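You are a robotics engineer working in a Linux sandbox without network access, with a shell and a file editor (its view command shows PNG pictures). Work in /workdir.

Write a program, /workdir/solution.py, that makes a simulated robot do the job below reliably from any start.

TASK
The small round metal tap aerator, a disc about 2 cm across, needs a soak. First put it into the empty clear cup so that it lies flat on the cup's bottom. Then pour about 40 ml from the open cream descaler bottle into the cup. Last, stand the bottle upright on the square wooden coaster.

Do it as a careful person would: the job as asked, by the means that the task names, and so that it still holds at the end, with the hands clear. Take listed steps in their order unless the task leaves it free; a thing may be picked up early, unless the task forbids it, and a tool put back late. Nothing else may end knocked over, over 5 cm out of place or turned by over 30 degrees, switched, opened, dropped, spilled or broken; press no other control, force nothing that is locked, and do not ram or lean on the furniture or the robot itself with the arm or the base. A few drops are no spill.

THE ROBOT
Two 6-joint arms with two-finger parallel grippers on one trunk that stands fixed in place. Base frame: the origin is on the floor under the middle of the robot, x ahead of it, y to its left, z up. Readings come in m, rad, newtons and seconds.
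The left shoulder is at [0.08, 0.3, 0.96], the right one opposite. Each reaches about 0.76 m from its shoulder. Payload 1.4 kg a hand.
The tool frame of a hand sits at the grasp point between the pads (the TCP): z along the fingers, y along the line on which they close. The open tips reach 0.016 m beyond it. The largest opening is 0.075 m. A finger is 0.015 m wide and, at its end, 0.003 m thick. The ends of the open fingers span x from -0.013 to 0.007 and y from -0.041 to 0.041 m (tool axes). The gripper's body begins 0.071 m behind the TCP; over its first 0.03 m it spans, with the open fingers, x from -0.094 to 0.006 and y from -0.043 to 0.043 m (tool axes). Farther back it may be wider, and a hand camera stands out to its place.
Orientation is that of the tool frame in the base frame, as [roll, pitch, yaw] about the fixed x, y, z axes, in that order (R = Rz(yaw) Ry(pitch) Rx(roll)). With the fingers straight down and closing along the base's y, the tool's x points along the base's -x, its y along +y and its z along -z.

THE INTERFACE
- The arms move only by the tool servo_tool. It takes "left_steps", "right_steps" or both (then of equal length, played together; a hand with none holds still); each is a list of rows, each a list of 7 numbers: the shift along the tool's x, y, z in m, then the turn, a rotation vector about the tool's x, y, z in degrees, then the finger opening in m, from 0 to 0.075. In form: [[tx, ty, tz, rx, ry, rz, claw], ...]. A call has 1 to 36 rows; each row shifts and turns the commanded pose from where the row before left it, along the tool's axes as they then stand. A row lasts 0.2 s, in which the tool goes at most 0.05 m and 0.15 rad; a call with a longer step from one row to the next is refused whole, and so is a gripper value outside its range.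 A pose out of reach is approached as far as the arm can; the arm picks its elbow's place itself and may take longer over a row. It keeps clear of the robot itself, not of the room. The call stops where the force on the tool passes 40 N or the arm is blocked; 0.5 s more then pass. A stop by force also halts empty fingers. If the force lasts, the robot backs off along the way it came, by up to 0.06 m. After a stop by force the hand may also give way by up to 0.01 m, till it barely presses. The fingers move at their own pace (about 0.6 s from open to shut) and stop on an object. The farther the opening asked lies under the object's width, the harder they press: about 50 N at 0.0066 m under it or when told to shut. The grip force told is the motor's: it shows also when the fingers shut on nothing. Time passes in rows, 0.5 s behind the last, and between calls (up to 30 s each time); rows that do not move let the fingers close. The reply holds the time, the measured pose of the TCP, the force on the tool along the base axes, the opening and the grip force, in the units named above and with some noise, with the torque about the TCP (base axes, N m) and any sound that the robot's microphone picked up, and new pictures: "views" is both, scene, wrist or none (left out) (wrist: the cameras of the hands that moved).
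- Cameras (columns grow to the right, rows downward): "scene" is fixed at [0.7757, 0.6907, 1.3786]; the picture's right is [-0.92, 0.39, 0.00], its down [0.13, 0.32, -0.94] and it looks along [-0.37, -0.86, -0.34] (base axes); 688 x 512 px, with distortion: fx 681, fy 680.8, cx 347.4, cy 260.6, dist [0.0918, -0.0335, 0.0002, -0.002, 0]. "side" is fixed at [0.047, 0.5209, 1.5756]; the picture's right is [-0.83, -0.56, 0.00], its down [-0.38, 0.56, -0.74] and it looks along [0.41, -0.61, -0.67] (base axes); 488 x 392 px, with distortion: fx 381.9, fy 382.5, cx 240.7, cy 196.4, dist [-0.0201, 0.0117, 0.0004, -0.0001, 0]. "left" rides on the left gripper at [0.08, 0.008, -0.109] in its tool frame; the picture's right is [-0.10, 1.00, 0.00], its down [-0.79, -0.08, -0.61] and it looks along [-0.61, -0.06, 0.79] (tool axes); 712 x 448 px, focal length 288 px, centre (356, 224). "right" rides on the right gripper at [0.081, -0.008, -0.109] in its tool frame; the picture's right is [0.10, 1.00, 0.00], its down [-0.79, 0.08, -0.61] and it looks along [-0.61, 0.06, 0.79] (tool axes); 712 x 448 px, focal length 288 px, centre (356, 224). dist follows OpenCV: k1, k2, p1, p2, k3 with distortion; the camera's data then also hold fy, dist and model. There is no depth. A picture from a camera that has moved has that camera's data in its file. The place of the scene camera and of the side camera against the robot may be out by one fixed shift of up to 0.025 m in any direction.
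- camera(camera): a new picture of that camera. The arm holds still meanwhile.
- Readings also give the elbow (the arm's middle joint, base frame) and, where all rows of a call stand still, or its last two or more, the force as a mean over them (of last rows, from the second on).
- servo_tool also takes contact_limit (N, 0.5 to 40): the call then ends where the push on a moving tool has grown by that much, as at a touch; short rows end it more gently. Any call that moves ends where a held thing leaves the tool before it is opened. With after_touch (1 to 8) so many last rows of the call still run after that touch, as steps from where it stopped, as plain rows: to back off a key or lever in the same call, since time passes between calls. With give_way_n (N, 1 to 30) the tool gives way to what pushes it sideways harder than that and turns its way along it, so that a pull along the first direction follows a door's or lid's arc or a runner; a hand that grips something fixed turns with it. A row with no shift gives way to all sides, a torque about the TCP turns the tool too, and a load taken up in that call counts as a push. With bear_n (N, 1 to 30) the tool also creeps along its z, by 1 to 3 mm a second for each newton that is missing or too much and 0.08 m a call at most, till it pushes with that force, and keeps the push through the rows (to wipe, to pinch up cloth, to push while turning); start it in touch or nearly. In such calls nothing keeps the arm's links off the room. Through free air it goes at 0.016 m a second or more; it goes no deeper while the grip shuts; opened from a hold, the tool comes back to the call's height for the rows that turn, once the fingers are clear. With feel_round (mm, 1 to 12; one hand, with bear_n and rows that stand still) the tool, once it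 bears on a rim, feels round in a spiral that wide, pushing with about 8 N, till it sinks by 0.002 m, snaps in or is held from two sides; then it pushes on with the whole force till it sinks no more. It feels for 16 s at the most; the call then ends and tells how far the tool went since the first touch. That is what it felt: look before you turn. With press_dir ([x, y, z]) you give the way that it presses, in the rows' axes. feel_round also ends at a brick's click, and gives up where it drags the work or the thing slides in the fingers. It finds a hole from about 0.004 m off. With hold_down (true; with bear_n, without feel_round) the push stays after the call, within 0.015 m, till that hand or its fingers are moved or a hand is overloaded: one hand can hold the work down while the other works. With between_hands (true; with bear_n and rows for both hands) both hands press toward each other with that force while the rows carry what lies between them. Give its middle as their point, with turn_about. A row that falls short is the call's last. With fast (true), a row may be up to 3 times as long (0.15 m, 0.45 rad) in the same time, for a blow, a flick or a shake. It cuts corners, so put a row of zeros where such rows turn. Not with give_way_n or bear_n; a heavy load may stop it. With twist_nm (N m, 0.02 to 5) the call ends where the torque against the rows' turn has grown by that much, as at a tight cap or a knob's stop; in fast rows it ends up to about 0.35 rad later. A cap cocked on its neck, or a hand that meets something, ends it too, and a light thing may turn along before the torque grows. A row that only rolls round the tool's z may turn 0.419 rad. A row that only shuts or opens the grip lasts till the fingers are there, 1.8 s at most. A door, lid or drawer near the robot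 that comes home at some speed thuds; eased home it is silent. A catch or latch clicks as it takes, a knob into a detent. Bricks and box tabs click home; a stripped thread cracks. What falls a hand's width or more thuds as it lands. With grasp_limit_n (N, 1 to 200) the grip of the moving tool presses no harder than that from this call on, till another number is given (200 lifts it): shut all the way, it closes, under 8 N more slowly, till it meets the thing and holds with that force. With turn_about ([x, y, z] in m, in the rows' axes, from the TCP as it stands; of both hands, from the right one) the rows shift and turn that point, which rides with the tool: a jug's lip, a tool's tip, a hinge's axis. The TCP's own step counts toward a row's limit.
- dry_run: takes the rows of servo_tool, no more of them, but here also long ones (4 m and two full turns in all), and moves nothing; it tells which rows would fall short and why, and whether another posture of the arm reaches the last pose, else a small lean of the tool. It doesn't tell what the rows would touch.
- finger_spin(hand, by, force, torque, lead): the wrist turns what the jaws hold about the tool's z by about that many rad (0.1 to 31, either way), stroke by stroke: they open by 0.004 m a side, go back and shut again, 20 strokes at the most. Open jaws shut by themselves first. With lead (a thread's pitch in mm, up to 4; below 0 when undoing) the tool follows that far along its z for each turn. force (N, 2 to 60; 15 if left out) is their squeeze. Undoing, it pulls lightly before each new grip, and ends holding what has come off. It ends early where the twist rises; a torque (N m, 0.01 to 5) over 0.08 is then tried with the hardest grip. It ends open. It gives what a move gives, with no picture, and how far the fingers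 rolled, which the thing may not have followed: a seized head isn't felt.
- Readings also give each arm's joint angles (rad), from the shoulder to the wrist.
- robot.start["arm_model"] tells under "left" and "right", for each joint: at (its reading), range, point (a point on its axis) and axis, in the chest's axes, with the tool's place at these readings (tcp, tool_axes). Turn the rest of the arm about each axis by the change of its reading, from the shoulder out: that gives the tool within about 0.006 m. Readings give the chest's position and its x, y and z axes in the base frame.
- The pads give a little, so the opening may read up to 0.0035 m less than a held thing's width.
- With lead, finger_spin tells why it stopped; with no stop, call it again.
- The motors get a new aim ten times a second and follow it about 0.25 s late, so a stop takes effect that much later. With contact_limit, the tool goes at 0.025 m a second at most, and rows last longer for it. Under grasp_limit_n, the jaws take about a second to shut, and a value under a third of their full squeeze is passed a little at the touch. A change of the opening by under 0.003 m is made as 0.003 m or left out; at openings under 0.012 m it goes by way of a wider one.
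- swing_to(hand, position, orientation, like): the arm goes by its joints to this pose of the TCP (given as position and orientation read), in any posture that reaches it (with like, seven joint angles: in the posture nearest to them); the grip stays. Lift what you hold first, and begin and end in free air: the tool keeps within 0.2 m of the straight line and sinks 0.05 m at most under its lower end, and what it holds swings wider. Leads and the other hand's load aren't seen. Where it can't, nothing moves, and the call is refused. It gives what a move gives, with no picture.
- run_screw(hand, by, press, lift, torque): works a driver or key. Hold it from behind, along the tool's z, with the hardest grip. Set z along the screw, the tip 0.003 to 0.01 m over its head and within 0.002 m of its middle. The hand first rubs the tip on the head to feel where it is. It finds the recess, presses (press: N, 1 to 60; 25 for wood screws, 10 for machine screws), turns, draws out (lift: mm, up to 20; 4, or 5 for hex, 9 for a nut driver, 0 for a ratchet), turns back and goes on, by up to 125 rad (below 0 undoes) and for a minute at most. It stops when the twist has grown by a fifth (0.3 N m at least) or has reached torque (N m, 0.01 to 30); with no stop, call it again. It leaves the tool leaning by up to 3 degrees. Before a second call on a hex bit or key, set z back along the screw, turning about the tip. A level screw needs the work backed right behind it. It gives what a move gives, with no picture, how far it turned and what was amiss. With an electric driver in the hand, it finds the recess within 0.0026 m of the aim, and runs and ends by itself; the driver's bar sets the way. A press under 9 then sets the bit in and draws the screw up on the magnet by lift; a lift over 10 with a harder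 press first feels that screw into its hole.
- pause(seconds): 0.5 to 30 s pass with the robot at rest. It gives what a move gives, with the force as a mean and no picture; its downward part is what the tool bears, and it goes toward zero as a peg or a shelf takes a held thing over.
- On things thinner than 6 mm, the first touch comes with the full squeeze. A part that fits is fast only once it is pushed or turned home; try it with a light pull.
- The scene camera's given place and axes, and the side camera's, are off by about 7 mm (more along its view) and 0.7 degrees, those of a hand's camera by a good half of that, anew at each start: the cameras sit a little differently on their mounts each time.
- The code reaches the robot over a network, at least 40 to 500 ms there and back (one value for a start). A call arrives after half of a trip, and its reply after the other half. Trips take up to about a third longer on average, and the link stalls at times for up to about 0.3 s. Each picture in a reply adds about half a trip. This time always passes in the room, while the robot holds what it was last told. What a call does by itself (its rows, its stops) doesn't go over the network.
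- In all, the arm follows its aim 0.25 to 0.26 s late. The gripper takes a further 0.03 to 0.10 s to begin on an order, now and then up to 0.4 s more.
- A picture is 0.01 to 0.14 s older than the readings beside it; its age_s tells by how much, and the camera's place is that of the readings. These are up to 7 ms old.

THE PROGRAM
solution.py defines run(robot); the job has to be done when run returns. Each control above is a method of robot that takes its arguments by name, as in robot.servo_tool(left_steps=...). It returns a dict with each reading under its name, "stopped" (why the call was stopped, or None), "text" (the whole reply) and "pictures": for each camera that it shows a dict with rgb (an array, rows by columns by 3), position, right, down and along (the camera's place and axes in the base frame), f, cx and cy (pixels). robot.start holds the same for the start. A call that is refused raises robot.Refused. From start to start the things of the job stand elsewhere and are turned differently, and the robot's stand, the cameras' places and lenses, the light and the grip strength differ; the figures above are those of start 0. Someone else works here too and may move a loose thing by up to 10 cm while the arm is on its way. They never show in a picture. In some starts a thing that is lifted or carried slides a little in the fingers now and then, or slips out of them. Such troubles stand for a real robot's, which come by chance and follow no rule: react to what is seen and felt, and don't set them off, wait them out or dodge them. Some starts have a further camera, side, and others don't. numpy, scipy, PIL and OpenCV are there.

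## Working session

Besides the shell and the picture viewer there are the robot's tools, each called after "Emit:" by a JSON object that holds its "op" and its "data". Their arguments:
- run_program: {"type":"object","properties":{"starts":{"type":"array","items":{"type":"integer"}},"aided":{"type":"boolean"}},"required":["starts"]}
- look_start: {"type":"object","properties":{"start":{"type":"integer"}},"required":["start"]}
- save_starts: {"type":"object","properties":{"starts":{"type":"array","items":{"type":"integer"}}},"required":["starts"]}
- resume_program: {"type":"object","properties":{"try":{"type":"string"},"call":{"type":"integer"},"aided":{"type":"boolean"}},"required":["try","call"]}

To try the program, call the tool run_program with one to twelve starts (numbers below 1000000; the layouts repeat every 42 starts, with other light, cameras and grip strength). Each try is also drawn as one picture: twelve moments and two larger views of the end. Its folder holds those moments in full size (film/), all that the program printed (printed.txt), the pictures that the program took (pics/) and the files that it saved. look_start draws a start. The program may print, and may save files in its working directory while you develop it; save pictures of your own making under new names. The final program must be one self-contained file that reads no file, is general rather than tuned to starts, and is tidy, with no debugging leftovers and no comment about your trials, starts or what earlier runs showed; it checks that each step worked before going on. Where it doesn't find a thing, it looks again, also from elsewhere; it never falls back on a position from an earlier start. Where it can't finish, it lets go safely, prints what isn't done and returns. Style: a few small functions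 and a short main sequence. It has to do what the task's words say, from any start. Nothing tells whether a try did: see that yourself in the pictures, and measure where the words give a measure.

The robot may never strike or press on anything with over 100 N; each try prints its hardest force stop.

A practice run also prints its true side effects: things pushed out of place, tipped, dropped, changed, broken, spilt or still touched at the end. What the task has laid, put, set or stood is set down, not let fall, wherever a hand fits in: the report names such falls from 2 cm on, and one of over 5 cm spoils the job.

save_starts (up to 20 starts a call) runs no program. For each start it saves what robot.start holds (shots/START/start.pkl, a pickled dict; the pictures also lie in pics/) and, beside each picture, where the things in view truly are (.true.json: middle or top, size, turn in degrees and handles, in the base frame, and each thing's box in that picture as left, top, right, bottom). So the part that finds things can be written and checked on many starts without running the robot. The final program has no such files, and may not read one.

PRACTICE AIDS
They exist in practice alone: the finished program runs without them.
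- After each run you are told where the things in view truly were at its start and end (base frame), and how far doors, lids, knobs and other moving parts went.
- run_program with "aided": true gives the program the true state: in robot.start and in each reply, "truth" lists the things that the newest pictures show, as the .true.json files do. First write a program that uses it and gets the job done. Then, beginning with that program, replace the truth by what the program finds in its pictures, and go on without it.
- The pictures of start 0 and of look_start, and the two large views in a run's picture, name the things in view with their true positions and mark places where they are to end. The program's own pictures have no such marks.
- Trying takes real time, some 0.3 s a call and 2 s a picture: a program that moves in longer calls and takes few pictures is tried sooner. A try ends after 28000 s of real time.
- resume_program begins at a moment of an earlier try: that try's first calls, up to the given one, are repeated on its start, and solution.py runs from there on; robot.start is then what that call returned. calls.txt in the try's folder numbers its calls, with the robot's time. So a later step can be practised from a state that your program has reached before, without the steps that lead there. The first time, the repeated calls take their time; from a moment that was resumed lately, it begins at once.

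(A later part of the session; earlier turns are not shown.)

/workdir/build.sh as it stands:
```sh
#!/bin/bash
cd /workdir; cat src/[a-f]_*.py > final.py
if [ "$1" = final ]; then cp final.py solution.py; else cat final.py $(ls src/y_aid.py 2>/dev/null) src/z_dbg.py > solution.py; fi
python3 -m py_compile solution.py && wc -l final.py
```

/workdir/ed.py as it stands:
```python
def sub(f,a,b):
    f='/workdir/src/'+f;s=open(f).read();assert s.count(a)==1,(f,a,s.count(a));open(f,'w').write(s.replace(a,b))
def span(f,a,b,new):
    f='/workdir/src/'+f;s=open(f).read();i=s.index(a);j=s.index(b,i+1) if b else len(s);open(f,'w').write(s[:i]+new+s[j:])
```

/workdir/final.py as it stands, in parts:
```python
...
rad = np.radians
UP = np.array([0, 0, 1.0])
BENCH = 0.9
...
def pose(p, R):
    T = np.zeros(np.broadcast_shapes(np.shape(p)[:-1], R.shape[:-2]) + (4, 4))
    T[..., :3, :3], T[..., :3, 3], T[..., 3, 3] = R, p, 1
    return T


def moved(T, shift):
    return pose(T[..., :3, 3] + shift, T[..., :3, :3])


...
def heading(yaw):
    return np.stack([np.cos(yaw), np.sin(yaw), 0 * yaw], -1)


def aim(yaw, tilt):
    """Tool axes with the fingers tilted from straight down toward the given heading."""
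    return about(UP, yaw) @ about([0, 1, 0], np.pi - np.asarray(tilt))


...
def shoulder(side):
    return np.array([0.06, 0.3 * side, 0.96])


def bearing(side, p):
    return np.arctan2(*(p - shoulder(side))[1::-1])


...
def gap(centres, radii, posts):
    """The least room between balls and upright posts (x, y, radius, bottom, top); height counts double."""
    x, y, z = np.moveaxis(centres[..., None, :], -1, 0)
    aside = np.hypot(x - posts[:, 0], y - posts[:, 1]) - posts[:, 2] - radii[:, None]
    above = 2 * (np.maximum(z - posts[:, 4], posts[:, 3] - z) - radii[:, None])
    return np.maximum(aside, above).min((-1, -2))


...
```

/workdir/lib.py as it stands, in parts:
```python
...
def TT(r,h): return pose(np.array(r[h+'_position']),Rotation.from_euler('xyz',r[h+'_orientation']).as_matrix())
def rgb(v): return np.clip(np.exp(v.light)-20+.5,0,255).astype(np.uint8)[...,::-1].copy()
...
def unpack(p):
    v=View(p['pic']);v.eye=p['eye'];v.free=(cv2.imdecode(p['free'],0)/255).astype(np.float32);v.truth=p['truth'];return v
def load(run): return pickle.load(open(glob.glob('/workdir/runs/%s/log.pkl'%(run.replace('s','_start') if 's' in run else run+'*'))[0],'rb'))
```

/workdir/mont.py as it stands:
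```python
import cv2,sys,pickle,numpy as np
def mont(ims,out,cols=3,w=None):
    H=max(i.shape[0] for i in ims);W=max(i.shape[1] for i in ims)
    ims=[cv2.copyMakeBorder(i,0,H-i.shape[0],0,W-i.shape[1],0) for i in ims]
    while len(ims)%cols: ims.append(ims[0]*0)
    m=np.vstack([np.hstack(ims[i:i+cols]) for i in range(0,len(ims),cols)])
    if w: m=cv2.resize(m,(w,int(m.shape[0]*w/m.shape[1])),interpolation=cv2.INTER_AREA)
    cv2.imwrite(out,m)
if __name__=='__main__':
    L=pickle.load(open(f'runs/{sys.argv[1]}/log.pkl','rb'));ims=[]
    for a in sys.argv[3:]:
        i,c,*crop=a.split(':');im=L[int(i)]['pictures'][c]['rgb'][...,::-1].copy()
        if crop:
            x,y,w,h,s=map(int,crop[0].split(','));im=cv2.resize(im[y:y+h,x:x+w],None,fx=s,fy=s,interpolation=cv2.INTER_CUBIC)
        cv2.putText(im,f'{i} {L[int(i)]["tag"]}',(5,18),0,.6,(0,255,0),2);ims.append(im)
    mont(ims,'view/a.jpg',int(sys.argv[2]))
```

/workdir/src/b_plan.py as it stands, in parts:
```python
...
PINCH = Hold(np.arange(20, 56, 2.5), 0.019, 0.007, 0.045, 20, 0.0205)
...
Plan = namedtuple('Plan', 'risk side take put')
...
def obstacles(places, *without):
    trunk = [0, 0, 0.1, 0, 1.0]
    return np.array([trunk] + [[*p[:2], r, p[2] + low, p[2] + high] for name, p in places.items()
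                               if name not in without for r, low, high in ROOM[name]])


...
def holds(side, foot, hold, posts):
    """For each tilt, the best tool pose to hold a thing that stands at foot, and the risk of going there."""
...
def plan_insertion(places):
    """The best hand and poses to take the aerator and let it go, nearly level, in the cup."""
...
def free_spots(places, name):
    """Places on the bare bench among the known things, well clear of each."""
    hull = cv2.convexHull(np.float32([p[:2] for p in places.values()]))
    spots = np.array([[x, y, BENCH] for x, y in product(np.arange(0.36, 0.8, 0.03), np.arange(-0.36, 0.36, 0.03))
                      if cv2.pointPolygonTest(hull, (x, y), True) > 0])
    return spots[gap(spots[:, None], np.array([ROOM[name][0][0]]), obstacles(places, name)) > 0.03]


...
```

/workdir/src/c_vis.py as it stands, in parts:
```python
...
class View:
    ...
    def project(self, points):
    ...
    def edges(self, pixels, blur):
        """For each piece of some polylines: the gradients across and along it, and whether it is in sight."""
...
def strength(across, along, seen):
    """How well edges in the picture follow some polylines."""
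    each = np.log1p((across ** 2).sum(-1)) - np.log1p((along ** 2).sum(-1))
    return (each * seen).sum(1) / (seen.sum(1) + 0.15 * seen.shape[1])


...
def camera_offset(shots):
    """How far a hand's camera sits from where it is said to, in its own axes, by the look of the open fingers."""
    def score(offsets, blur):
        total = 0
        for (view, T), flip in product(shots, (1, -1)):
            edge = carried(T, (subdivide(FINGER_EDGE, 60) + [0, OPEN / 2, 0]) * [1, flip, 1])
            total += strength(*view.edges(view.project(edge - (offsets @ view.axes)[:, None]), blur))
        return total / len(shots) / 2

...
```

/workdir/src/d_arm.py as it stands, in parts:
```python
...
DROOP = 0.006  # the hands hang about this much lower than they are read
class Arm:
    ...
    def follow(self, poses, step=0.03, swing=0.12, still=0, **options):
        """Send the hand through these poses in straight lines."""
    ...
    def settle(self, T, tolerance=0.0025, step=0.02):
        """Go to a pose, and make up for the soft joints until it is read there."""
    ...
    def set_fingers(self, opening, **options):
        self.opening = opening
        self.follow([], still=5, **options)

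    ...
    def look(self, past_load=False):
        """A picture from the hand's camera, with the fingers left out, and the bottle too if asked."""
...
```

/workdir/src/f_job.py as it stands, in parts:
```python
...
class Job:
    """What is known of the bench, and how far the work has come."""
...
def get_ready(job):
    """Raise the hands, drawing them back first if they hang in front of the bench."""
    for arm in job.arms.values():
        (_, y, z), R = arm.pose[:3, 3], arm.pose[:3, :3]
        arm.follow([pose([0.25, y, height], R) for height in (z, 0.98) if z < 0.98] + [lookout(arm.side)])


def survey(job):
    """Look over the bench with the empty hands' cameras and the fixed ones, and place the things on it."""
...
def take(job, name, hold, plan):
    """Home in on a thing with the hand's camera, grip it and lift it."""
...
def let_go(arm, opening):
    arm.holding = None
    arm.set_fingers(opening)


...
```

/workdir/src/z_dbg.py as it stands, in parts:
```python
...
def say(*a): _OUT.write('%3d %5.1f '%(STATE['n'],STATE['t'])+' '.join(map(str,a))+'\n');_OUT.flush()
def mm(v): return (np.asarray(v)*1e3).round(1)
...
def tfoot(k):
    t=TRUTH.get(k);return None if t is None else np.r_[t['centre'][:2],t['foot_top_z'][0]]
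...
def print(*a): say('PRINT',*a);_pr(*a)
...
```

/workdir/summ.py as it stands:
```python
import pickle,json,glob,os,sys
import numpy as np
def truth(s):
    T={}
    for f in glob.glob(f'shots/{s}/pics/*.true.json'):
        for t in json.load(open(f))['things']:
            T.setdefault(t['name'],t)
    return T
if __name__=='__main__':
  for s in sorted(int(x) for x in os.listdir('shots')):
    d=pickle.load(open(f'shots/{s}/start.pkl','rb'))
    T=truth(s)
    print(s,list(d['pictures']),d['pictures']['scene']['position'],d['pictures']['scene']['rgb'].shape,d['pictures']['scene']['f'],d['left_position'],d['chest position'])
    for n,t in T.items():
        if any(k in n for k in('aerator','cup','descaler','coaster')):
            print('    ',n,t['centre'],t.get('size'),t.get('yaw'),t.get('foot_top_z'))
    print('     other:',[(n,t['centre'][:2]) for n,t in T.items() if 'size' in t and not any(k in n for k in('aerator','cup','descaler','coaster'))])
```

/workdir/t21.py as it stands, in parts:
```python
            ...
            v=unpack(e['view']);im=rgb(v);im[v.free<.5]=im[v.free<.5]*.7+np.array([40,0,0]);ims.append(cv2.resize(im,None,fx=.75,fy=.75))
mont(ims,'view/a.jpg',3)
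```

```bash
cd /workdir; for s in 8 16; do echo == $s; grep -v level# runs/014_start$s/out.txt | cut -c1-170 | head -70; done; ls runs/014_start8
```

```text
== 8
  6  10.8 camera_offset (0 calls) (array([ 4.9, -2.6,  6.1]), np.float32(2.1))
 10  14.5 camera_offset (0 calls) (array([-4.1, -1.8,  2.7]), np.float32(2.06))
 12  14.5 prepare (0 calls) risk 0.50 side 1 take [0.476 0.22  0.919] -10/50 put [0.702 0.156 0.966] -12/59
 13  17.1 set_fingers (1 calls) left 0.045 -> 0.0451
 14  19.8 travel (1 calls) left to [0.423 0.23  0.964] -10/50 err [ 1.  -0.4 11.3]
 15  19.8 fit#1 aerator 3.08 moved [ 2.5 -1.  -0.6] lean [-2.2  0.7] vs truth [ 2.5 -1.   5.4] tilt 0
 17  21.8 settle (2 calls) left err [0.1 0.4 0.7] bias [ 4.1 -0.9  3. ]
 18  21.8 fit#2 aerator 2.99 moved [ 0.8 -0.3 -1.3] lean [-2.   0.5] vs truth [ 3.3 -1.3  4.1] tilt 0
 31  35.0 touch_down (13 calls) left err [ 3.4 -0.2 -6.2] bias [ -1.    0.2 -14.8]
 32  35.0 fit#3 aerator 3.35 moved [ 3.3 -0.8 -2.8] lean [ 2.5 -0.7] vs truth [ 6.6 -2.1  1.3] tilt 0
 33  38.4 set_fingers (1 calls) left 0.000 -> 0.0205
 35  40.6 settle (2 calls) left err [-4.3  1.5 -8.9] bias [-1.3  0.4 -1.3]
 35  40.6 take (23 calls) aerator grip [ 9.   0.  13.5]
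 36  44.8 travel (1 calls) left to [0.671 0.163 1.003] -12/59 err [-1.4  2.3  9.7]
 37  44.8 fit#4 cup 1.62 moved [ 3.2 -0.9 -0.3] lean [ 0.8 -0.6] vs truth [ 3.2 -0.9  5.7] tilt 0
 40  48.0 settle (3 calls) left err [ 0.3  0.2 -0.4] bias [ 0.7 -1.9 -5.9]
 41  48.0 fit#5 cup 1.43 moved [-2.5 -0.2  1.1] lean [3.4 0.3] vs truth [ 0.7 -1.1  6.8] tilt 0
 44  51.1 settle (3 calls) left err [ 1.4 -0.3 -1.4] bias [ 1.2 -1.4 -4.6]
 45  52.7 set_fingers (1 calls) left 0.029 -> 0.0284
 47  55.1 fit#6 aerator 0.78 moved [  1.1 -10.4   0.5] lean [0.4 4.1] vs truth [ 7.8 -6.5 10.3] tilt 90
 47  55.1 PRINT Starting over from here: the aerator is not seen to lie flat in the cup
 48  57.7 set_fingers (1 calls) left 0.053 -> 0.0535
 50  62.5 travel (1 calls) left to [0.331 0.244 1.158] -23/33 err [ 2.  -0.7  2.2]
 51  64.3 set_fingers (1 calls) left 0.075 -> 0.0751
 52  65.5 travel (1 calls) right to [ 0.331 -0.244  1.158] 23/33 err [1.1 0.3 5.3]
 53  67.1 set_fingers (1 calls) right 0.075 -> 0.0751
 57  70.1 camera_offset (0 calls) (array([-3.8, -2.2,  3.4]), np.float32(1.38))
 61  73.7 camera_offset (0 calls) (array([ 3.4, -0.9,  2.3]), np.float32(1.17))
 63  73.7 plan_relay (0 calls) ('bottle', array([0.66, 0.03, 0.9 ]), np.float64(0.0), -1)
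 64  79.5 set_fingers (1 calls) right 0.065 -> 0.0651
 65  83.2 travel (1 calls) right to [ 0.633 -0.085  1.01 ] 20/48 err [ 1.  -1.6 15.9]
 66  83.2 fit#8 bottle 0.41 moved [23.8 17.4  0. ] lean [-1.4 -1.1] vs truth [23.8 17.4  6. ] tilt 0
 66  83.2 PRINT Starting over from here: the bottle is not where it was
 67  85.5 set_fingers (1 calls) right 0.075 -> 0.0751
 69  88.6 travel (1 calls) left to [0.331 0.244 1.158] -23/33 err [0.1 0.2 5.6]
 70  90.1 set_fingers (1 calls) left 0.075 -> 0.0751
 71  93.2 travel (1 calls) right to [ 0.331 -0.244  1.158] 23/33 err [ 2.7 -0.5  2.5]
 72  94.8 set_fingers (1 calls) right 0.075 -> 0.0751
 76  97.8 camera_offset (0 calls) (array([ 3.2,  3.5, -6. ]), np.float32(2.16))
 80 101.3 camera_offset (0 calls) (array([-3.8, -1.2,  0.7]), np.float32(2.25))
 82 101.3 plan_relay (0 calls) ('bottle', array([0.66, 0.03, 0.9 ]), np.float64(0.0), -1)
 83 107.5 set_fingers (1 calls) right 0.065 -> 0.0651
 84 111.2 travel (1 calls) right to [ 0.633 -0.085  1.01 ] 20/48 err [ 1.2 -0.7 13.8]
 85 111.2 fit#10 bottle 1.45 moved [ 5.9  1.3 38.7] lean [-4.4 -0.9] vs truth [ 5.9  1.3 44.7] tilt 0
 89 115.8 settle (3 calls) right err [-0.2  0.   1.9] bias [ 1.4  1.6 -6.1]
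 90 115.8 fit#11 bottle 0.73 moved [-3.8 11.6 -0.5] lean [ 0.2 -1.1] vs truth [ 2.1 13.  44.2] tilt 0
 90 115.8 PRINT Starting over from here: the bottle is not where it was
 91 117.4 travel (1 calls) left to [0.331 0.244 1.158] -23/33 err [0.4 0.4 6.6]
 92 119.0 set_fingers (1 calls) left 0.075 -> 0.0751
 93 122.7 travel (1 calls) right to [ 0.331 -0.244  1.158] 23/33 err [1.9 1.5 2.7]
 94 124.7 set_fingers (1 calls) right 0.075 -> 0.0751
 98 127.7 camera_offset (0 calls) (array([ 0.2, -0.4, -7.9]), np.float32(0.22))
102 131.2 camera_offset (0 calls) (array([3.7, 0.1, 0.1]), np.float32(1.88))
104 131.2 plan_relay (0 calls) ('bottle', array([0.66, 0.03, 0.9 ]), np.float64(0.0), -1)
105 137.1 set_fingers (1 calls) right 0.065 -> 0.0651
106 140.8 travel (1 calls) right to [ 0.633 -0.085  1.01 ] 20/48 err [ 0.  -0.9 14.1]
107 140.8 fit#13 bottle 0.32 moved [13.9 13.1 -3.5] lean [-0.1 -0.4] vs truth [13.9 13.1  2.5] tilt 0
107 140.8 PRINT Starting over from here: the bottle is not where it was
108 143.1 set_fingers (1 calls) right 0.075 -> 0.0751
110 146.1 travel (1 calls) left to [0.331 0.244 1.158] -23/33 err [0.4 0.5 6.4]
111 147.7 set_fingers (1 calls) left 0.075 -> 0.0751
112 150.8 travel (1 calls) right to [ 0.331 -0.244  1.158] 23/33 err [0.6 0.8 4. ]
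113 152.3 set_fingers (1 calls) right 0.075 -> 0.0751
117 155.4 camera_offset (0 calls) (array([ 0.3, -1.6, 13.6]), np.float32(1.55))
121 159.0 camera_offset (0 calls) (array([-3.5, -0.4, -0.4]), np.float32(2.27))
123 159.0 plan_relay (0 calls) ('bottle', array([0.66, 0.03, 0.9 ]), np.float64(0.0), -1)
124 164.9 set_fingers (1 calls) right 0.065 -> 0.0651
125 168.6 travel (1 calls) right to [ 0.633 -0.085  1.01 ] 20/48 err [ 0.9 -1.  15. ]
126 168.6 fit#15 bottle 1.60 moved [ 6.7  3.4 39.2] lean [-4.2 -1.4] vs truth [ 6.7  3.4 45.2] tilt 0
130 173.6 settle (3 calls) right err [0.2 0.3 1. ] bias [ 1.4  1.8 -8.5]
== 16
  6  10.8 camera_offset (0 calls) (array([-6.1, -4.4,  8.6]), np.float32(1.69))
 10  14.6 camera_offset (0 calls) (array([5.8, 1.4, 4.5]), np.float32(2.63))
 12  14.6 plan_relay (0 calls) ('aerator', array([0.6 , 0.03, 0.9 ]), np.float64(0.856935089972169), 1)
 13  21.2 set_fingers (1 calls) left 0.045 -> 0.0451
 14  24.5 travel (1 calls) left to [0.56  0.097 0.975] 26/37 err [ 1.5 -0.4  9.9]
 15  24.5 fit#1 aerator 3.51 moved [ 4.  -6.9 -4.2] lean [-0.  -1.4] vs truth [ 4.  -6.9  1.8] tilt 0
 20  29.1 settle (5 calls) left err [ 0.5 -0.3 15.3] bias [ 0.7 -0.3  7.7]
 21  29.1 fit#2 aerator 3.35 moved [ 0.9 -0.8 -0.3] lean [ 1.  -0.6] vs truth [ 4.9 -7.7  1.5] tilt 0
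 32  40.5 touch_down (11 calls) left err [ 1.7 -0.4  1. ] bias [ 13.4  -4.9 -11.3]
 33  40.5 fit#3 aerator 2.98 moved [ 1.8  1.6 -1.5] lean [ 0.1 -0.5] vs truth [ 6.7 -6.1  0. ] tilt 0
 34  44.0 set_fingers (1 calls) left 0.000 -> 0.0207
 36  46.3 settle (2 calls) left err [-1.1  1.3 -2.7] bias [ 8.7 -3.8  6.2]
 36  46.3 take (24 calls) aerator grip [ 8.9  0.  20.1]
 38  55.7 travel (2 calls) left to [0.595 0.033 0.961] -26/38 err [0.8 0.1 8.2]
 46  64.0 touch_down (8 calls) left err [ 2.1 -0.9 -3. ] bias [ 0.5 -1.2 -0. ]
 47  65.9 set_fingers (1 calls) left 0.046 -> 0.0455
 49  67.5 fit#4 aerator 3.47 moved [-0.4 -5.   3.6] lean [-4.1 -1.4] vs truth [ 2.7 -7.8  6.7] tilt 0
 50  71.3 travel (1 calls) left to [0.331 0.244 1.158] -23/33 err [2.5 0.2 3.3]
 51  73.1 set_fingers (1 calls) left 0.075 -> 0.0747
 51  73.1 prepare (39 calls) risk 0.76 side 1 take [0.595 0.024 0.919] 3/50 put [0.689 0.028 0.966] -8/64
 52  76.4 set_fingers (1 calls) left 0.045 -> 0.0448
 53  80.1 travel (1 calls) left to [0.541 0.021 0.964] 3/50 err [-3.1  3.   9.9]
 54  80.1 fit#5 aerator 3.58 moved [ 1.8 -3.  -2.1] lean [-1.4 -0.6] vs truth [  4.5 -10.8   3.9] tilt 0
 59  84.7 settle (5 calls) left err [-1.5  1.8 -6.2] bias [-0.7  2.2  1.2]
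 60  84.7 fit#6 aerator 3.44 moved [ 2.6  4.  -0.2] lean [-2.2 -0.9] vs truth [ 7.  -6.9  3.7] tilt 0
 70  95.5 touch_down (10 calls) left err [ 1.5 -0.4  0.2] bias [ -0.3   0.6 -14. ]
 71  95.5 fit#7 aerator 3.37 moved [ 1.2  0.8 -1.5] lean [-2.3 -0.7] vs truth [ 8.3 -6.   2.2] tilt 0
 72  99.0 set_fingers (1 calls) left 0.000 -> 0.0204
 75 102.1 settle (3 calls) left err [-0.4  1.   3.6] bias [-0.4 -1.8 13. ]
 75 102.1 take (24 calls) aerator grip [12.8  0.  16.3]
 76 105.0 travel (1 calls) left to [0.663 0.038 1.008] -8/64 err [-2.2 -1.2  8.9]
 77 105.0 fit#8 cup 1.49 moved [12.3 -3.2  2.7] lean [-3.  -0.6] vs truth [12.3 -3.2  8.7] tilt 0
 79 107.5 settle (2 calls) left err [ 1.2  0.1 -2. ] bias [ 1.2  1.9 -1.8]
 80 107.5 fit#9 cup 1.46 moved [ 0.3  0.1 -0.2] lean [-2.9  0.1] vs truth [12.6 -3.2  8.5] tilt 0
 82 110.1 settle (2 calls) left err [0.4 0.6 0.8] bias [ 1.3  1.  -7.2]
 83 111.9 set_fingers (1 calls) left 0.028 -> 0.0281
 85 114.3 fit#10 aerator 0.96 moved [-3.3 -1.3  0.6] lean [-7.9 -3.9] vs truth [21.3 -8.4 13.1] tilt 90
 85 114.3 PRINT Starting over from here: the aerator is not seen to lie flat in the cup
 86 116.4 set_fingers (1 calls) left 0.053 -> 0.0533
 88 121.5 travel (1 calls) left to [0.331 0.244 1.158] -23/33 err [ 1.2 -1.1  0.4]
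 89 123.3 set_fingers (1 calls) left 0.075 -> 0.0751
 90 124.7 travel (1 calls) right to [ 0.331 -0.244  1.158] 23/33 err [-0.6 -0.1  5. ]
 91 126.3 set_fingers (1 calls) right 0.075 -> 0.0751
 95 129.4 camera_offset (0 calls) (array([ 3.8,  3.6, -4.6]), np.float32(2.04))
 99 133.1 camera_offset (0 calls) (array([-3. , -2.6,  4.2]), np.float32(0.62))
101 133.1 plan_relay (0 calls) None
101 133.1 PRINT Starting over from here: there is no clear way to do it
102 139.5 travel (1 calls) left to [0.331 0.244 1.158] -23/33 err [ 2.4 -0.2  5.4]
103 141.1 set_fingers (1 calls) left 0.075 -> 0.0751
104 142.4 travel (1 calls) right to [ 0.331 -0.244  1.158] 23/33 err [ 1.  -0.3  4.2]
105 144.1 set_fingers (1 calls) right 0.075 -> 0.0751
109 147.2 camera_offset (0 calls) (array([ 0. ,  0.1, -9.5]), np.float32(0.99))
113 151.0 camera_offset (0 calls) (array([ 4.7,  1.5, -4.3]), np.float32(2.22))
115 151.0 plan_relay (0 calls) None
115 151.0 PRINT Starting over from here: there is no clear way to do it
116 157.3 travel (1 calls) left to [0.331 0.244 1.158] -23/33 err [ 0.6 -0.3  5.4]
117 158.9 set_fingers (1 calls) left 0.075 -> 0.0751
118 160.2 travel (1 calls) right to [ 0.331 -0.244  1.158] 23/33 err [ 1.2 -0.3  5.6]
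119 161.9 set_fingers (1 calls) right 0.075 -> 0.0751
123 165.0 camera_offset (0 calls) (array([-0.3, -0.1, 12.8]), np.float32(2.06))
127 168.7 camera_offset (0 calls) (array([-2.9, -0.4,  2.7]), np.float32(1.82))
129 168.7 plan_relay (0 calls) None
129 168.7 PRINT Starting over from here: there is no clear way to do it
130 175.3 travel (1 calls) left to [0.331 0.244 1.158] -23/33 err [ 1.2 -0.3  5.9]
131 176.9 set_fingers (1 calls) left 0.075 -> 0.0751
132 178.2 travel (1 calls) right to [ 0.331 -0.244  1.158] 23/33 err [ 0.9 -0.6  6.3]
133 179.8 set_fingers (1 calls) right 0.075 -> 0.0751
137 183.0 camera_offset (0 calls) (array([ -0.7,  -4.4, -13.8]), np.float32(1.6))
141 186.7 camera_offset (0 calls) (array([ 3.7, -1.7,  3.1]), np.float32(1.22))
143 186.7 plan_relay (0 calls) None
calls.txt
film
film.png
log.pkl
out.txt
pics
printed.txt
solution.py
```

```bash
cd /workdir; grep -h camera_offset runs/01[23]*/out.txt | cut -c1-120; for s in 4 5; do echo == $s; grep -v level# runs/014_start$s/out.txt | cut -c1-170 | grep -v -E "set_fingers|travel" | head -90; done
```

```text
  6  12.2 camera_offset (0 calls) (array([-1.4,  2.8,  6.7]), np.float32(2.62))
 10  17.2 camera_offset (0 calls) (array([ 3.9, -1.6,  2.5]), np.float32(1.29))
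  6  12.2 camera_offset (0 calls) (array([-0.6,  2.4,  7.5]), np.float32(2.67))
 10  17.3 camera_offset (0 calls) (array([ 3.9, -1.8,  2.6]), np.float32(1.02))
  6   9.4 camera_offset (0 calls) (array([ 5.3, -7. ,  8.2]), np.float32(1.41))
 10  13.0 camera_offset (0 calls) (array([ 0.5, -0.2, -9.8]), np.float32(1.67))
  6  10.8 camera_offset (0 calls) (array([ 0.8, -0.7, 10.8]), np.float32(2.49))
 10  16.0 camera_offset (0 calls) (array([  1.4,  -5.2, -14.4]), np.float32(2.21))
  6  10.8 camera_offset (0 calls) (array([ 3.7,  0.7, -1.4]), np.float32(1.96))
 10  14.4 camera_offset (0 calls) (array([ -0.2,  -6.2, -15.1]), np.float32(0.51))
  6   9.8 camera_offset (0 calls) (array([1.1, 2.7, 4.7]), np.float32(2.2))
 10  13.9 camera_offset (0 calls) (array([-5.5,  3. , -1.4]), np.float32(2.18))
== 4
  6   9.8 camera_offset (0 calls) (array([1.2, 1.8, 6.8]), np.float32(2.14))
 10  13.9 camera_offset (0 calls) (array([-4.9,  5. , -5.5]), np.float32(2.21))
 12  13.9 prepare (0 calls) risk 0.07 side 1 take [0.653 0.209 0.919] -1/42 put [0.459 0.115 0.966] -24/44
 15  20.6 fit#1 aerator 3.00 moved [ 0.1  0.6 -9.1] lean [ 0.9 -2. ] vs truth [ 0.1  0.6 -3.1] tilt 0
 17  23.2 settle (2 calls) left err [-0.3 -0.4  2.2] bias [ 3.  -0.2 -0.5]
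 18  23.2 fit#2 aerator 3.08 moved [ 3.   1.  -1.1] lean [ 0.1 -1.8] vs truth [ 3.1  1.6 -4.1] tilt 0
 28  34.3 touch_down (10 calls) left err [ 0.6 -0.1 -1.4] bias [ -0.1   0.9 -14.1]
 29  34.3 fit#3 aerator 2.73 moved [ 1.8 -1.7 -1.3] lean [ 0.4 -1.7] vs truth [ 4.9 -0.  -5.4] tilt 0
 32  40.5 settle (2 calls) left err [-2.5  0.8 -9.5] bias [-1.6  0.7  4.4]
 32  40.5 take (20 calls) aerator grip [ 8.4  0.  17.6]
 34  45.2 fit#4 cup 1.27 moved [ 4.1  5.8 -8.8] lean [ 0.  -2.2] vs truth [ 4.1  5.8 -2.8] tilt 0
 36  48.0 settle (2 calls) left err [-0.9  0.2  1.9] bias [ 3.1 -0.5  2.6]
 37  48.0 fit#5 cup 1.30 moved [ 3.3 -3.4 -2. ] lean [ 0.4 -1.1] vs truth [ 7.4  2.4 -4.9] tilt 0
 40  51.7 settle (3 calls) left err [ 0.   0.5 -0.5] bias [ 0.9 -1.6 -4.2]
 43  56.0 fit#6 aerator 2.75 moved [ 0.6  2.3 -0.1] lean [ 0.6 -1.1] vs truth [ 3.9  3.7 -4.9] tilt 0
 45  61.2 prepare (0 calls) risk 0.62 side -1 take [ 0.734 -0.043  0.975] 20/74 put [ 0.473 -0.073  0.987] 28/74
 48  66.7 fit#7 bottle 1.76 moved [ -0.6 -30.3 -20.9] lean [ 3.5 -0.7] vs truth [ -0.6 -30.3 -14.9] tilt 0
 52  71.6 settle (3 calls) right err [0.1 0.4 0.4] bias [ 0.1 -0.7 -9.2]
 53  71.6 fit#8 bottle 0.61 moved [ 2.8 -2.  -3.3] lean [0. 0.] vs truth [  2.2 -32.3 -18.2] tilt 0
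 53  71.6 PRINT Starting over from here: the bottle is not where it was
 63  87.9 camera_offset (0 calls) (array([  0.2,   1.3, -10.2]), np.float32(1.67))
 67  91.9 camera_offset (0 calls) (array([ 0.4, -1.3, 10.2]), np.float32(0.98))
 69  91.9 prepare (0 calls) risk 0.62 side -1 take [ 0.734 -0.043  0.975] 20/74 put [ 0.473 -0.073  0.987] 28/74
 72  98.5 fit#10 bottle 1.62 moved [ -4.  -23.4 -22.2] lean [ 0.9 -2.4] vs truth [ -4.  -23.4 -16.2] tilt 0
 76 103.2 settle (3 calls) right err [0.2 0.2 2.7] bias [ 1.2 -2.1 -7.1]
 77 103.2 fit#11 bottle 0.85 moved [ 9.9 -3.5 -2.3] lean [-2.6 -1.3] vs truth [  5.9 -26.9 -18.5] tilt 0
 77 103.2 PRINT Starting over from here: the bottle is not where it was
 87 119.3 camera_offset (0 calls) (array([-0.1, -0.4,  9.7]), np.float32(1.74))
 91 123.2 camera_offset (0 calls) (array([  0.1,   0.8, -13.1]), np.float32(2.28))
 93 123.2 prepare (0 calls) risk 0.62 side -1 take [ 0.734 -0.043  0.975] 20/74 put [ 0.473 -0.073  0.987] 28/74
 96 129.8 fit#13 bottle 1.83 moved [ -1.4 -32.6 -19. ] lean [3. 0.] vs truth [ -1.4 -32.6 -13. ] tilt 0
100 134.4 settle (3 calls) right err [0.5 0.1 1.7] bias [ 1.8 -2.6 -8.6]
101 134.4 fit#14 bottle 0.99 moved [-0.4 -1.3 -3.6] lean [ 1.9 -2. ] vs truth [ -1.8 -33.9 -16.6] tilt 0
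102 136.7 settle (1 calls) right err [ 0.1 -1.6  4. ] bias [ 1.8 -2.6 -8.6]
103 140.4 PRINT Starting over from here: the fingers missed the bottle
113 156.8 camera_offset (0 calls) (array([  0.1,   0.4, -10.3]), np.float32(1.39))
117 160.7 camera_offset (0 calls) (array([0. , 0. , 7.6]), np.float32(1.56))
119 160.7 plan_relay (0 calls) ('bottle', array([ 0.72, -0.06,  0.9 ]), np.float64(0.3359011829926283), -1)
122 169.2 fit#16 bottle 1.68 moved [ -0.8 -15.7 -21.9] lean [2.6 0.1] vs truth [ -0.8 -15.7 -15.9] tilt 0
125 173.8 settle (2 calls) right err [-0.4  0.3 -1.2] bias [ 2.3 -0.7 -2.7]
126 173.8 fit#17 bottle 1.00 moved [-0.7  3.1  1.5] lean [0.8 0. ] vs truth [ -1.5 -12.7 -14.3] tilt 0
127 176.1 settle (1 calls) right err [ 0.3 -1.7  3.1] bias [ 2.3 -0.7 -2.7]
131 182.2 settle (3 calls) right err [  0.3   0.2 -11.1] bias [ 1.1 -0.9 35. ]
131 182.2 take (12 calls) bottle grip [126.4   0.   -0.1]
133 186.8 fit#18 bottle 2.41 moved [11.7 -3.9 -0.4] lean [1.4 1.6] vs truth [13.6 -2.5 -9.6] tilt 8
133 186.8 check_grip (1 calls) grip [127.2  -0.1  12.2] [0.3 2.7]
145 200.2 touch_down (12 calls) right err [-1.2 -0.1 -0.7] bias [-1.7  1.  14.7]
148 203.8 fit#19 bottle 2.38 moved [ -2.7   1.1 -13.3] lean [ 1.1 -1.1] vs truth [18.4  5.2 -8.4] tilt 0
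150 210.3 prepare (31 calls) risk 0.30 side -1 take [ 0.709 -0.063  0.961] 20/66 put [ 0.473 -0.073  0.973] 28/66
153 215.8 fit#20 bottle 1.88 moved [15.8 -8.6  2.8] lean [ 2.1 -3.4] vs truth [34.2 -3.4  8.8] tilt 0
156 219.4 settle (2 calls) right err [0.6 1.5 1.9] bias [ 1.1 -0.6 -7.9]
157 219.4 fit#21 bottle 0.93 moved [-4.2 -4.   3. ] lean [ 1.5 -0.5] vs truth [30.  -7.4 11.8] tilt 0
158 221.5 settle (1 calls) right err [-0.5  3.1 -1.7] bias [ 1.1 -0.6 -7.9]
164 228.8 settle (5 calls) right err [ 1.7  0.7 17.2] bias [ 5.9  1.  28.8]
164 228.8 take (14 calls) bottle grip [54.6  0.  24. ]
165 228.8 fit#22 bottle 1.13 moved [ -4.8  -0.7 -10.5] lean [3.7 0.1] vs truth [ 13.8   0.9 -10.5] tilt 1
165 228.8 check_grip (1 calls) grip [66.1  1.  24.4] [ -1.3 -22.7]
165 228.8 plan_watched_pour (0 calls) 0.07 yaw 45 swing -59 watch 0.11 [0.53  0.228 0.996] -67/48
171 243.1 settle (3 calls) right err [ 0.1 -1.   1.3] bias [3.4 6.  6.5]
172 243.1 fit#23 bottle 2.02 moved [-13.2  -3.4   3.1] lean [32.  -6.4] vs truth [-27.7   6.2  26.6] tilt 29
172 243.1 check_grip (1 calls) grip [73.8  8.1 15.1] [ -5.5 -20.7]
173 243.1 fit#24 cup 1.07 moved [ 5.  -4.7  0.1] lean [-2.3 -2.1] vs truth [ 5.  -4.7  6.1] tilt 0
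175 246.5 settle (1 calls) right err [ 0.9  2.1 -1.8] bias [3.4 6.  6.5]
179 258.4 fit#25 cup 1.91 moved [ -5.8  14.2 -11.4] lean [ 0.  -1.8] vs truth [-0.8  9.5 -5.4] tilt 0
255 317.2 fit#61 coaster 3.30 moved [ -3.3  -8.6 -21.8] lean [ 2.7 -2.8] vs truth [ -3.3  -8.6 -15.8] tilt 0
257 323.0 fit#62 bottle 2.54 moved [-0.1  0.1 -5. ] lean [2.8 1.1] vs truth [ 5.5 -0.3 -4.6] tilt 5
257 323.0 check_grip (1 calls) grip [78.3  8.7 17.1] [ -5.5 -21. ]
269 336.2 touch_down (12 calls) right err [  4.1   1.4 -12.2] bias [ 3.8  1.4 -5.2]
272 339.8 fit#63 bottle 2.36 moved [11.4  9.3 -4.9] lean [ 0.4 -5.6] vs truth [ 14.1  14.8 -11.1] tilt 0
== 5
  6  10.8 camera_offset (0 calls) (array([-4.6, -3.1,  6. ]), np.float32(0.82))
 10  14.7 camera_offset (0 calls) (array([-4.1, -6.2,  9.4]), np.float32(1.11))
 12  14.7 plan_relay (0 calls) None
 12  14.7 prepare (0 calls) risk 0.87 side 1 take [0.585 0.225 0.919] 22/25 put [0.486 0.094 0.966] -25/23
 15  23.1 fit#1 aerator 2.69 moved [-2.9 -1.3 -2.9] lean [-0.3 -2.4] vs truth [-2.9 -1.3  3.1] tilt 0
 19  27.1 settle (4 calls) left err [0.8 0.  0.6] bias [-0.1  1.4 -2.5]
 20  27.1 fit#2 aerator 2.49 moved [ 0.3 -1.6 -0.4] lean [-0.4 -2.6] vs truth [-2.6 -2.9  2.8] tilt 0
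 29  36.6 touch_down (9 calls) left err [ 0.1  0.4 -4.5] bias [  0.6   0.5 -10. ]
 30  36.6 fit#3 aerator 2.29 moved [ 1.  -1.8 -2. ] lean [ 0.6 -2.2] vs truth [-1.6 -4.7  0.8] tilt 0
 33  43.2 settle (2 calls) left err [-1.1  0.5 -5.5] bias [ 0.3 -0.   2. ]
 33  43.2 take (21 calls) aerator grip [ 1.2  0.  17. ]
 35  47.5 fit#4 cup 1.21 moved [-1.6 -1.  -2.4] lean [-3.2 -0.1] vs truth [-1.6 -1.   3.6] tilt 0
 38  50.8 settle (3 calls) left err [ 1.  -1.  -0.4] bias [ 1.7 -2.6 -4. ]
 39  50.8 fit#5 cup 1.33 moved [ 1.9 -0.8 -3.5] lean [-2.3 -2.3] vs truth [ 0.4 -1.7  0.1] tilt 0
 40  52.6 settle (1 calls) left err [ 1.2 -1.5  2.6] bias [ 1.7 -2.6 -4. ]
 43  56.9 fit#6 aerator 2.95 moved [-1.3 -6.3  0.9] lean [-2.7 -2.3] vs truth [-1.9 -2.   1. ] tilt 0
 45  61.9 prepare (0 calls) risk 0.42 side -1 take [ 0.717 -0.106  0.967] -6/70 put [ 0.597 -0.186  0.979] -10/70
 48  67.5 fit#7 bottle 1.43 moved [-0.4  3.8 26.6] lean [ 0.5 -1. ] vs truth [-0.4  3.8 32.6] tilt 0
 52  72.3 settle (3 calls) right err [ 0.3 -0.1 -0.2] bias [ 1.9 -0.2 -8.9]
 53  72.3 fit#8 bottle 1.24 moved [-8.6  3.2 -6.1] lean [2.9 0. ] vs truth [-9.   7.1 26.5] tilt 0
 54  74.3 settle (1 calls) right err [-0.1  0.3 -2.5] bias [ 1.9 -0.2 -8.9]
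 60  81.3 settle (5 calls) right err [1.  0.1 6.5] bias [ 5.4  2.3 19.8]
 60  81.3 take (15 calls) bottle grip [60.4  0.  23. ]
 61  81.3 fit#9 bottle 2.13 moved [ -4.   -4.4 -20.4] lean [7.  0.6] vs truth [-15.5  -2.    8.6] tilt 3
 61  81.3 check_grip (1 calls) grip [80.6 -4.5 27.5] [  0.5 -15.3]
 61  81.3 plan_watched_pour (0 calls) 0.08 yaw 79 swing 59 watch 0.10 [0.542 0.213 0.996] -60/48
 64  92.2 settle (1 calls) right err [ 2.8 -0.6 -5.4] bias [ 5.4  2.3 19.8]
 65  92.2 fit#10 bottle 1.95 moved [ 1.   1.4 -0.3] lean [-18.1  19.8] vs truth [ 23.6 -22.1  26.4] tilt 22
 65  92.2 check_grip (1 calls) grip [80.3 -5.1 29.1] [  0.5 -15.7]
 66  92.2 fit#11 cup 1.80 moved [ 2.6 19.6  6.6] lean [-0.8 -1.9] vs truth [ 3.  17.9 12.6] tilt 0
 71  98.0 settle (4 calls) right err [0.6 0.4 1.8] bias [ 4.2  4.1 28.2]
 75 109.8 fit#12 cup 1.86 moved [ -1.8 -14.8 -11.6] lean [-2.6 -1.4] vs truth [ 1.1  3.1 -5.6] tilt 0
145 164.6 fit#45 coaster 2.59 moved [12.6  7.1 -8.2] lean [-0.6 -1.1] vs truth [12.6  7.1 -2.2] tilt 0
147 169.9 fit#46 bottle 1.44 moved [-0.9 -0.5 -1.1] lean [2.8 1.7] vs truth [-10.9  -5.1   6.3] tilt 1
147 169.9 check_grip (1 calls) grip [81.7 -5.7 28.6] [  1.3 -16.4]
160 183.9 touch_down (13 calls) right err [ 1.8  0.4 -0.9] bias [6.1 0.1 2.7]
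163 187.4 fit#47 bottle 2.13 moved [-6.6  4.3  3.6] lean [3.6 0.3] vs truth [-18.1   1.    8.7] tilt 0
```

```bash
cd /workdir; cat > t22.py <<'E'
from lib import *
for run in sys.argv[1:]:
  L=load(run)
  for e in [e for e in L if e['kind']=='survey'][:3]:
    V=[unpack(p) for p in e['views']]
    out=[]
    for k in (0,2):
      if k+1>=len(V) or 'dist' in V[k].pic if hasattr(V[k],'pic') else False: continue
      shots=[]
      for j in (k,k+1):
        v=V[j];p=e['views'][j]['pic'];v.eye=np.array(p['position']);v.free[:]=1
        s=1 if k==0 else -1
        d=pickle.load(open('shots/0/start.pkl','rb'));h='left' if s>0 else 'right';T0=TT(d,h);q=d['pictures'][h]
        C0=pose(np.array(q['position']),np.array([q[x] for x in('right','down','along')]).T)
        shots.append((v,pose(v.eye,v.axes.T)@np.linalg.inv(C0)@T0))
      o,c=camera_offset(shots);out.append('%s %.2f'%((o*1e3).round(1),c))
    print(run,out)
E
python3 t22.py 014s2 014s8 014s16 014s4 014s5
```

```text
014s2 ['[-0.5  2.2  3.4] 3.09', '[  0.8   4.5 -11.2] 3.39']
014s2 ['[-0.6  2.2  3.3] 3.06', '[  0.9   4.5 -11.9] 3.38']
014s2 ['[-0.6  1.9  4. ] 3.10', '[  0.8   4.6 -12. ] 3.39']
014s8 ['[ 3.5 -1.9  2.8] 3.07', '[-2.2  0.3 -0. ] 3.36']
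014s8 ['[ 3.5 -1.6  2.2] 3.10', '[-2.2  0.2  0. ] 3.41']
014s8 ['[ 3.5 -1.8  2.4] 3.11', '[-2.2  0.3 -0.1] 3.38']
014s16 ['[-2.3  1.9 -1.5] 3.33', '[6.4 3.  5.1] 3.40']
014s16 ['[-2.3  1.9 -1.4] 3.32', '[6.4 3.3 4.5] 3.45']
014s16 ['[-2.3  1.9 -1.4] 3.31', '[6.5 3.4 4.3] 3.43']
014s4 ['[0.4 4.9 0.6] 3.01', '[-4.   7.4 -6.6] 3.30']
014s4 ['[ 0.4  5.  -0.2] 3.01', '[-4.1  7.6 -7.2] 3.37']
014s4 ['[ 0.5  5.3 -0.8] 3.00', '[-4.1  8.2 -8.1] 3.35']
014s5 ['[-1.2 -0.5  4.4] 2.88', '[-0.7 -0.6 -2.1] 3.19']
```

```bash
cd /workdir; cat > t23.py <<'E'
from lib import *
ims=[]
for a in sys.argv[1:]:
  run,_,ix=a.partition(':');L=load(run)
  for i in map(int,ix.split(',')):
    e=L[i];v=unpack(e['view']);im=rgb(v)[110:370,200:520];im=cv2.resize(im,None,fx=1.5,fy=1.5,interpolation=cv2.INTER_CUBIC)[::-1,::-1].copy()
    t=v.truth['aerator'];c=v.truth['cup']
    print(run,i,t['centre'],t['tilt'],c['centre'],(np.array(t['centre'])-c['centre']).round(4))
    cv2.putText(im,'%s %d'%(run,i),(3,14),0,.5,(255,255,255),1);ims.append(im)
mont(ims,'view/a.jpg',3)
E
python3 t23.py 014s8:3,5,6 014s16:7,9,10 014s4:3,5,6
```

```text
014s8 3 [0.483, 0.219, 0.906] 0 [0.707, 0.155, 0.93] [-0.224  0.064 -0.024]
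014s8 5 [0.697, 0.16, 0.978] 7 [0.707, 0.155, 0.93] [-0.01   0.005  0.048]
014s8 6 [0.701, 0.15, 0.914] 90 [0.708, 0.155, 0.93] [-0.007 -0.005 -0.016]
014s16 7 [0.599, 0.032, 0.906] 0 [0.698, 0.025, 0.93] [-0.099  0.007 -0.024]
014s16 9 [0.689, 0.028, 0.977] 12 [0.698, 0.025, 0.93] [-0.009  0.003  0.047]
014s16 10 [0.686, 0.029, 0.914] 90 [0.698, 0.025, 0.93] [-0.012  0.004 -0.016]
014s4 3 [0.66, 0.209, 0.906] 0 [0.464, 0.113, 0.93] [ 0.196  0.096 -0.024]
014s4 5 [0.454, 0.12, 0.978] 1 [0.464, 0.113, 0.93] [-0.01   0.007  0.048]
014s4 6 [0.468, 0.114, 0.91] 0 [0.464, 0.113, 0.93] [ 0.004  0.001 -0.02 ]
```

View /workdir/view/a.jpg

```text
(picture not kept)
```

```bash
cd /workdir; python3 - <<'E'
from ed import *
sub('c_vis.py',"""            total += strength(*view.edges(view.project(edge - (offsets @ view.axes)[:, None]), blur))
""","""            across, along, _ = view.edges(view.project(edge - (offsets @ view.axes)[:, None]), blur)
            total += strength(across, along, np.ones(across.shape[:2]))
""")
E
cat > t24.py <<'E'
from lib import *
for d in sorted(glob.glob('runs/01[2-4]*')):
    L=pickle.load(open(d+'/log.pkl','rb'));F=[e for e in L if e['kind']=='fit']
    for a,b in zip(F,F[1:]):
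        if a['name']=='cup' and b['name']=='aerator':
            t,u=a['view']['truth']['aerator'],b['view']['truth']['aerator'];c=b['view']['truth']['cup']
            print(d,'slant',t['tilt'],'end',u['tilt'],((np.array(u['centre'])-c['centre'])*1e3).round())
print(u)
from summ import truth
D=[]
for s in range(32):
    T=truth(s);c=np.array(T['dosing cup']['centre']);D.append(min(np.hypot(*(c-shoulder(k))[:2]) for k in(1,-1)))
print(np.sort(D).round(2))
E
python3 t24.py
cat > src/y_aid.py <<'E'
def run(robot):
    job = Job(robot)
    get_ready(job); survey(job)
    plan = plan_insertion(job.places); side = plan.side; arm = job.arms[side]
    spots = free_spots(job.places, 'aerator')
    spot = max(spots, key=lambda s: min(gap(s[None], np.array([.01]), obstacles(job.places,'aerator')),.09) - 3*max(abs(np.hypot(*(s-shoulder(side))[:2])-.56)-.03,0))
    say('spot', spot)
    cases = [(.052,0),(.052,8),(.052,14),(.052,-8),(.03,8)]
    for k in range(25):
        h, slant = cases[k % len(cases)]
        job.places['aerator'] = tfoot('aerator')*[1,1,0]+BENCH*UP
        take_, risks = holds(side, job.places['aerator'], PINCH, obstacles(job.places,'aerator'))
        i = (risks + .02*abs(PINCH.tilts-45)).argmin()
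        if risks[i] > 1.05: say('unreachable'); return
        take(job,'aerator',PINCH,Plan(0,side,take_[i],None))
        R = aim(bearing(side,spot), rad(PINCH.tilts[i]+slant))
        T = pose(spot+(h+.006+DROOP)*UP - R@(arm.grip@[0,0,.006,1])[:3], R)
        arm.follow([moved(arm.pose,.04*UP),T],.015,.06); arm.settle(T,.004)
        arm.look(); a = dict(TRUTH['aerator'])
        let_go(arm, arm.width+.008)
        arm.follow([moved(arm.pose,-.03*heading(bearing(side,spot)))]); arm.look(); robot.camera(camera='scene'); b = TRUTH['aerator']
        say('DROP', h, slant, 'true', a['centre'][2], a['tilt'], '->', b['tilt'], mm(np.array(b['centre'])-a['centre']), b.get('yaw'))
        for n in range(4):
            if 30 < TRUTH['aerator']['tilt'] < 150:
                p = np.array(TRUTH['aerator']['centre']); w = heading(bearing(side,p)+np.pi/2*n+np.pi/4*(n>1))
                if p[2] < .89: return
                R = aim(bearing(side,p), rad(40)); p = p+(.006+.016+DROOP)*UP-.006*heading(bearing(side,p))
                arm.set_fingers(0); arm.bias=np.zeros(3)
                arm.follow([moved(arm.pose,.03*UP),pose(p-.035*w+.04*UP,R)]); arm.settle(pose(p-.035*w,R)); arm.follow([pose(p+.01*w,R)],.02)
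                arm.follow([pose(p+.05*UP-.03*heading(bearing(side,p)),R)]); arm.look(); robot.camera(camera='scene'); say('swept',TRUTH['aerator']['tilt'],TRUTH['aerator']['centre'])
        if 30 < TRUTH['aerator']['tilt'] < 150: return
E
./build.sh
```

```text
runs/012_start1 slant 1 end 0 [  2.   4. -20.]
runs/013_start1 slant 3 end 90 [ 10.   2. -16.]
runs/013_start13 slant 0 end 0 [  4.   5. -20.]
runs/013_start3 slant 4 end 0 [  3.  -4. -20.]
runs/013_start4 slant 1 end 0 [ -3.  -6. -20.]
runs/014_start16 slant 12 end 90 [-12.   4. -16.]
runs/014_start4 slant 1 end 0 [  4.   1. -20.]
runs/014_start5 slant 1 end 0 [  1.  -6. -20.]
runs/014_start8 slant 7 end 90 [ -7.  -5. -16.]
{'name': 'tap aerator', 'centre': [0.701, 0.15, 0.914], 'size': [0.022, 0.021, 0.012], 'yaw': -149.0, 'tilt': 90, 'foot_top_z': [0.901, 0.928]}
[0.45 0.46 0.47 0.48 0.48 0.49 0.49 0.5  0.51 0.52 0.52 0.53 0.54 0.54 0.55 0.58 0.59 0.59 0.6  0.61 0.61 0.61 0.63 0.63 0.63 0.64 0.66 0.66 0.67 0.69 0.71 0.72]
919 final.py
```

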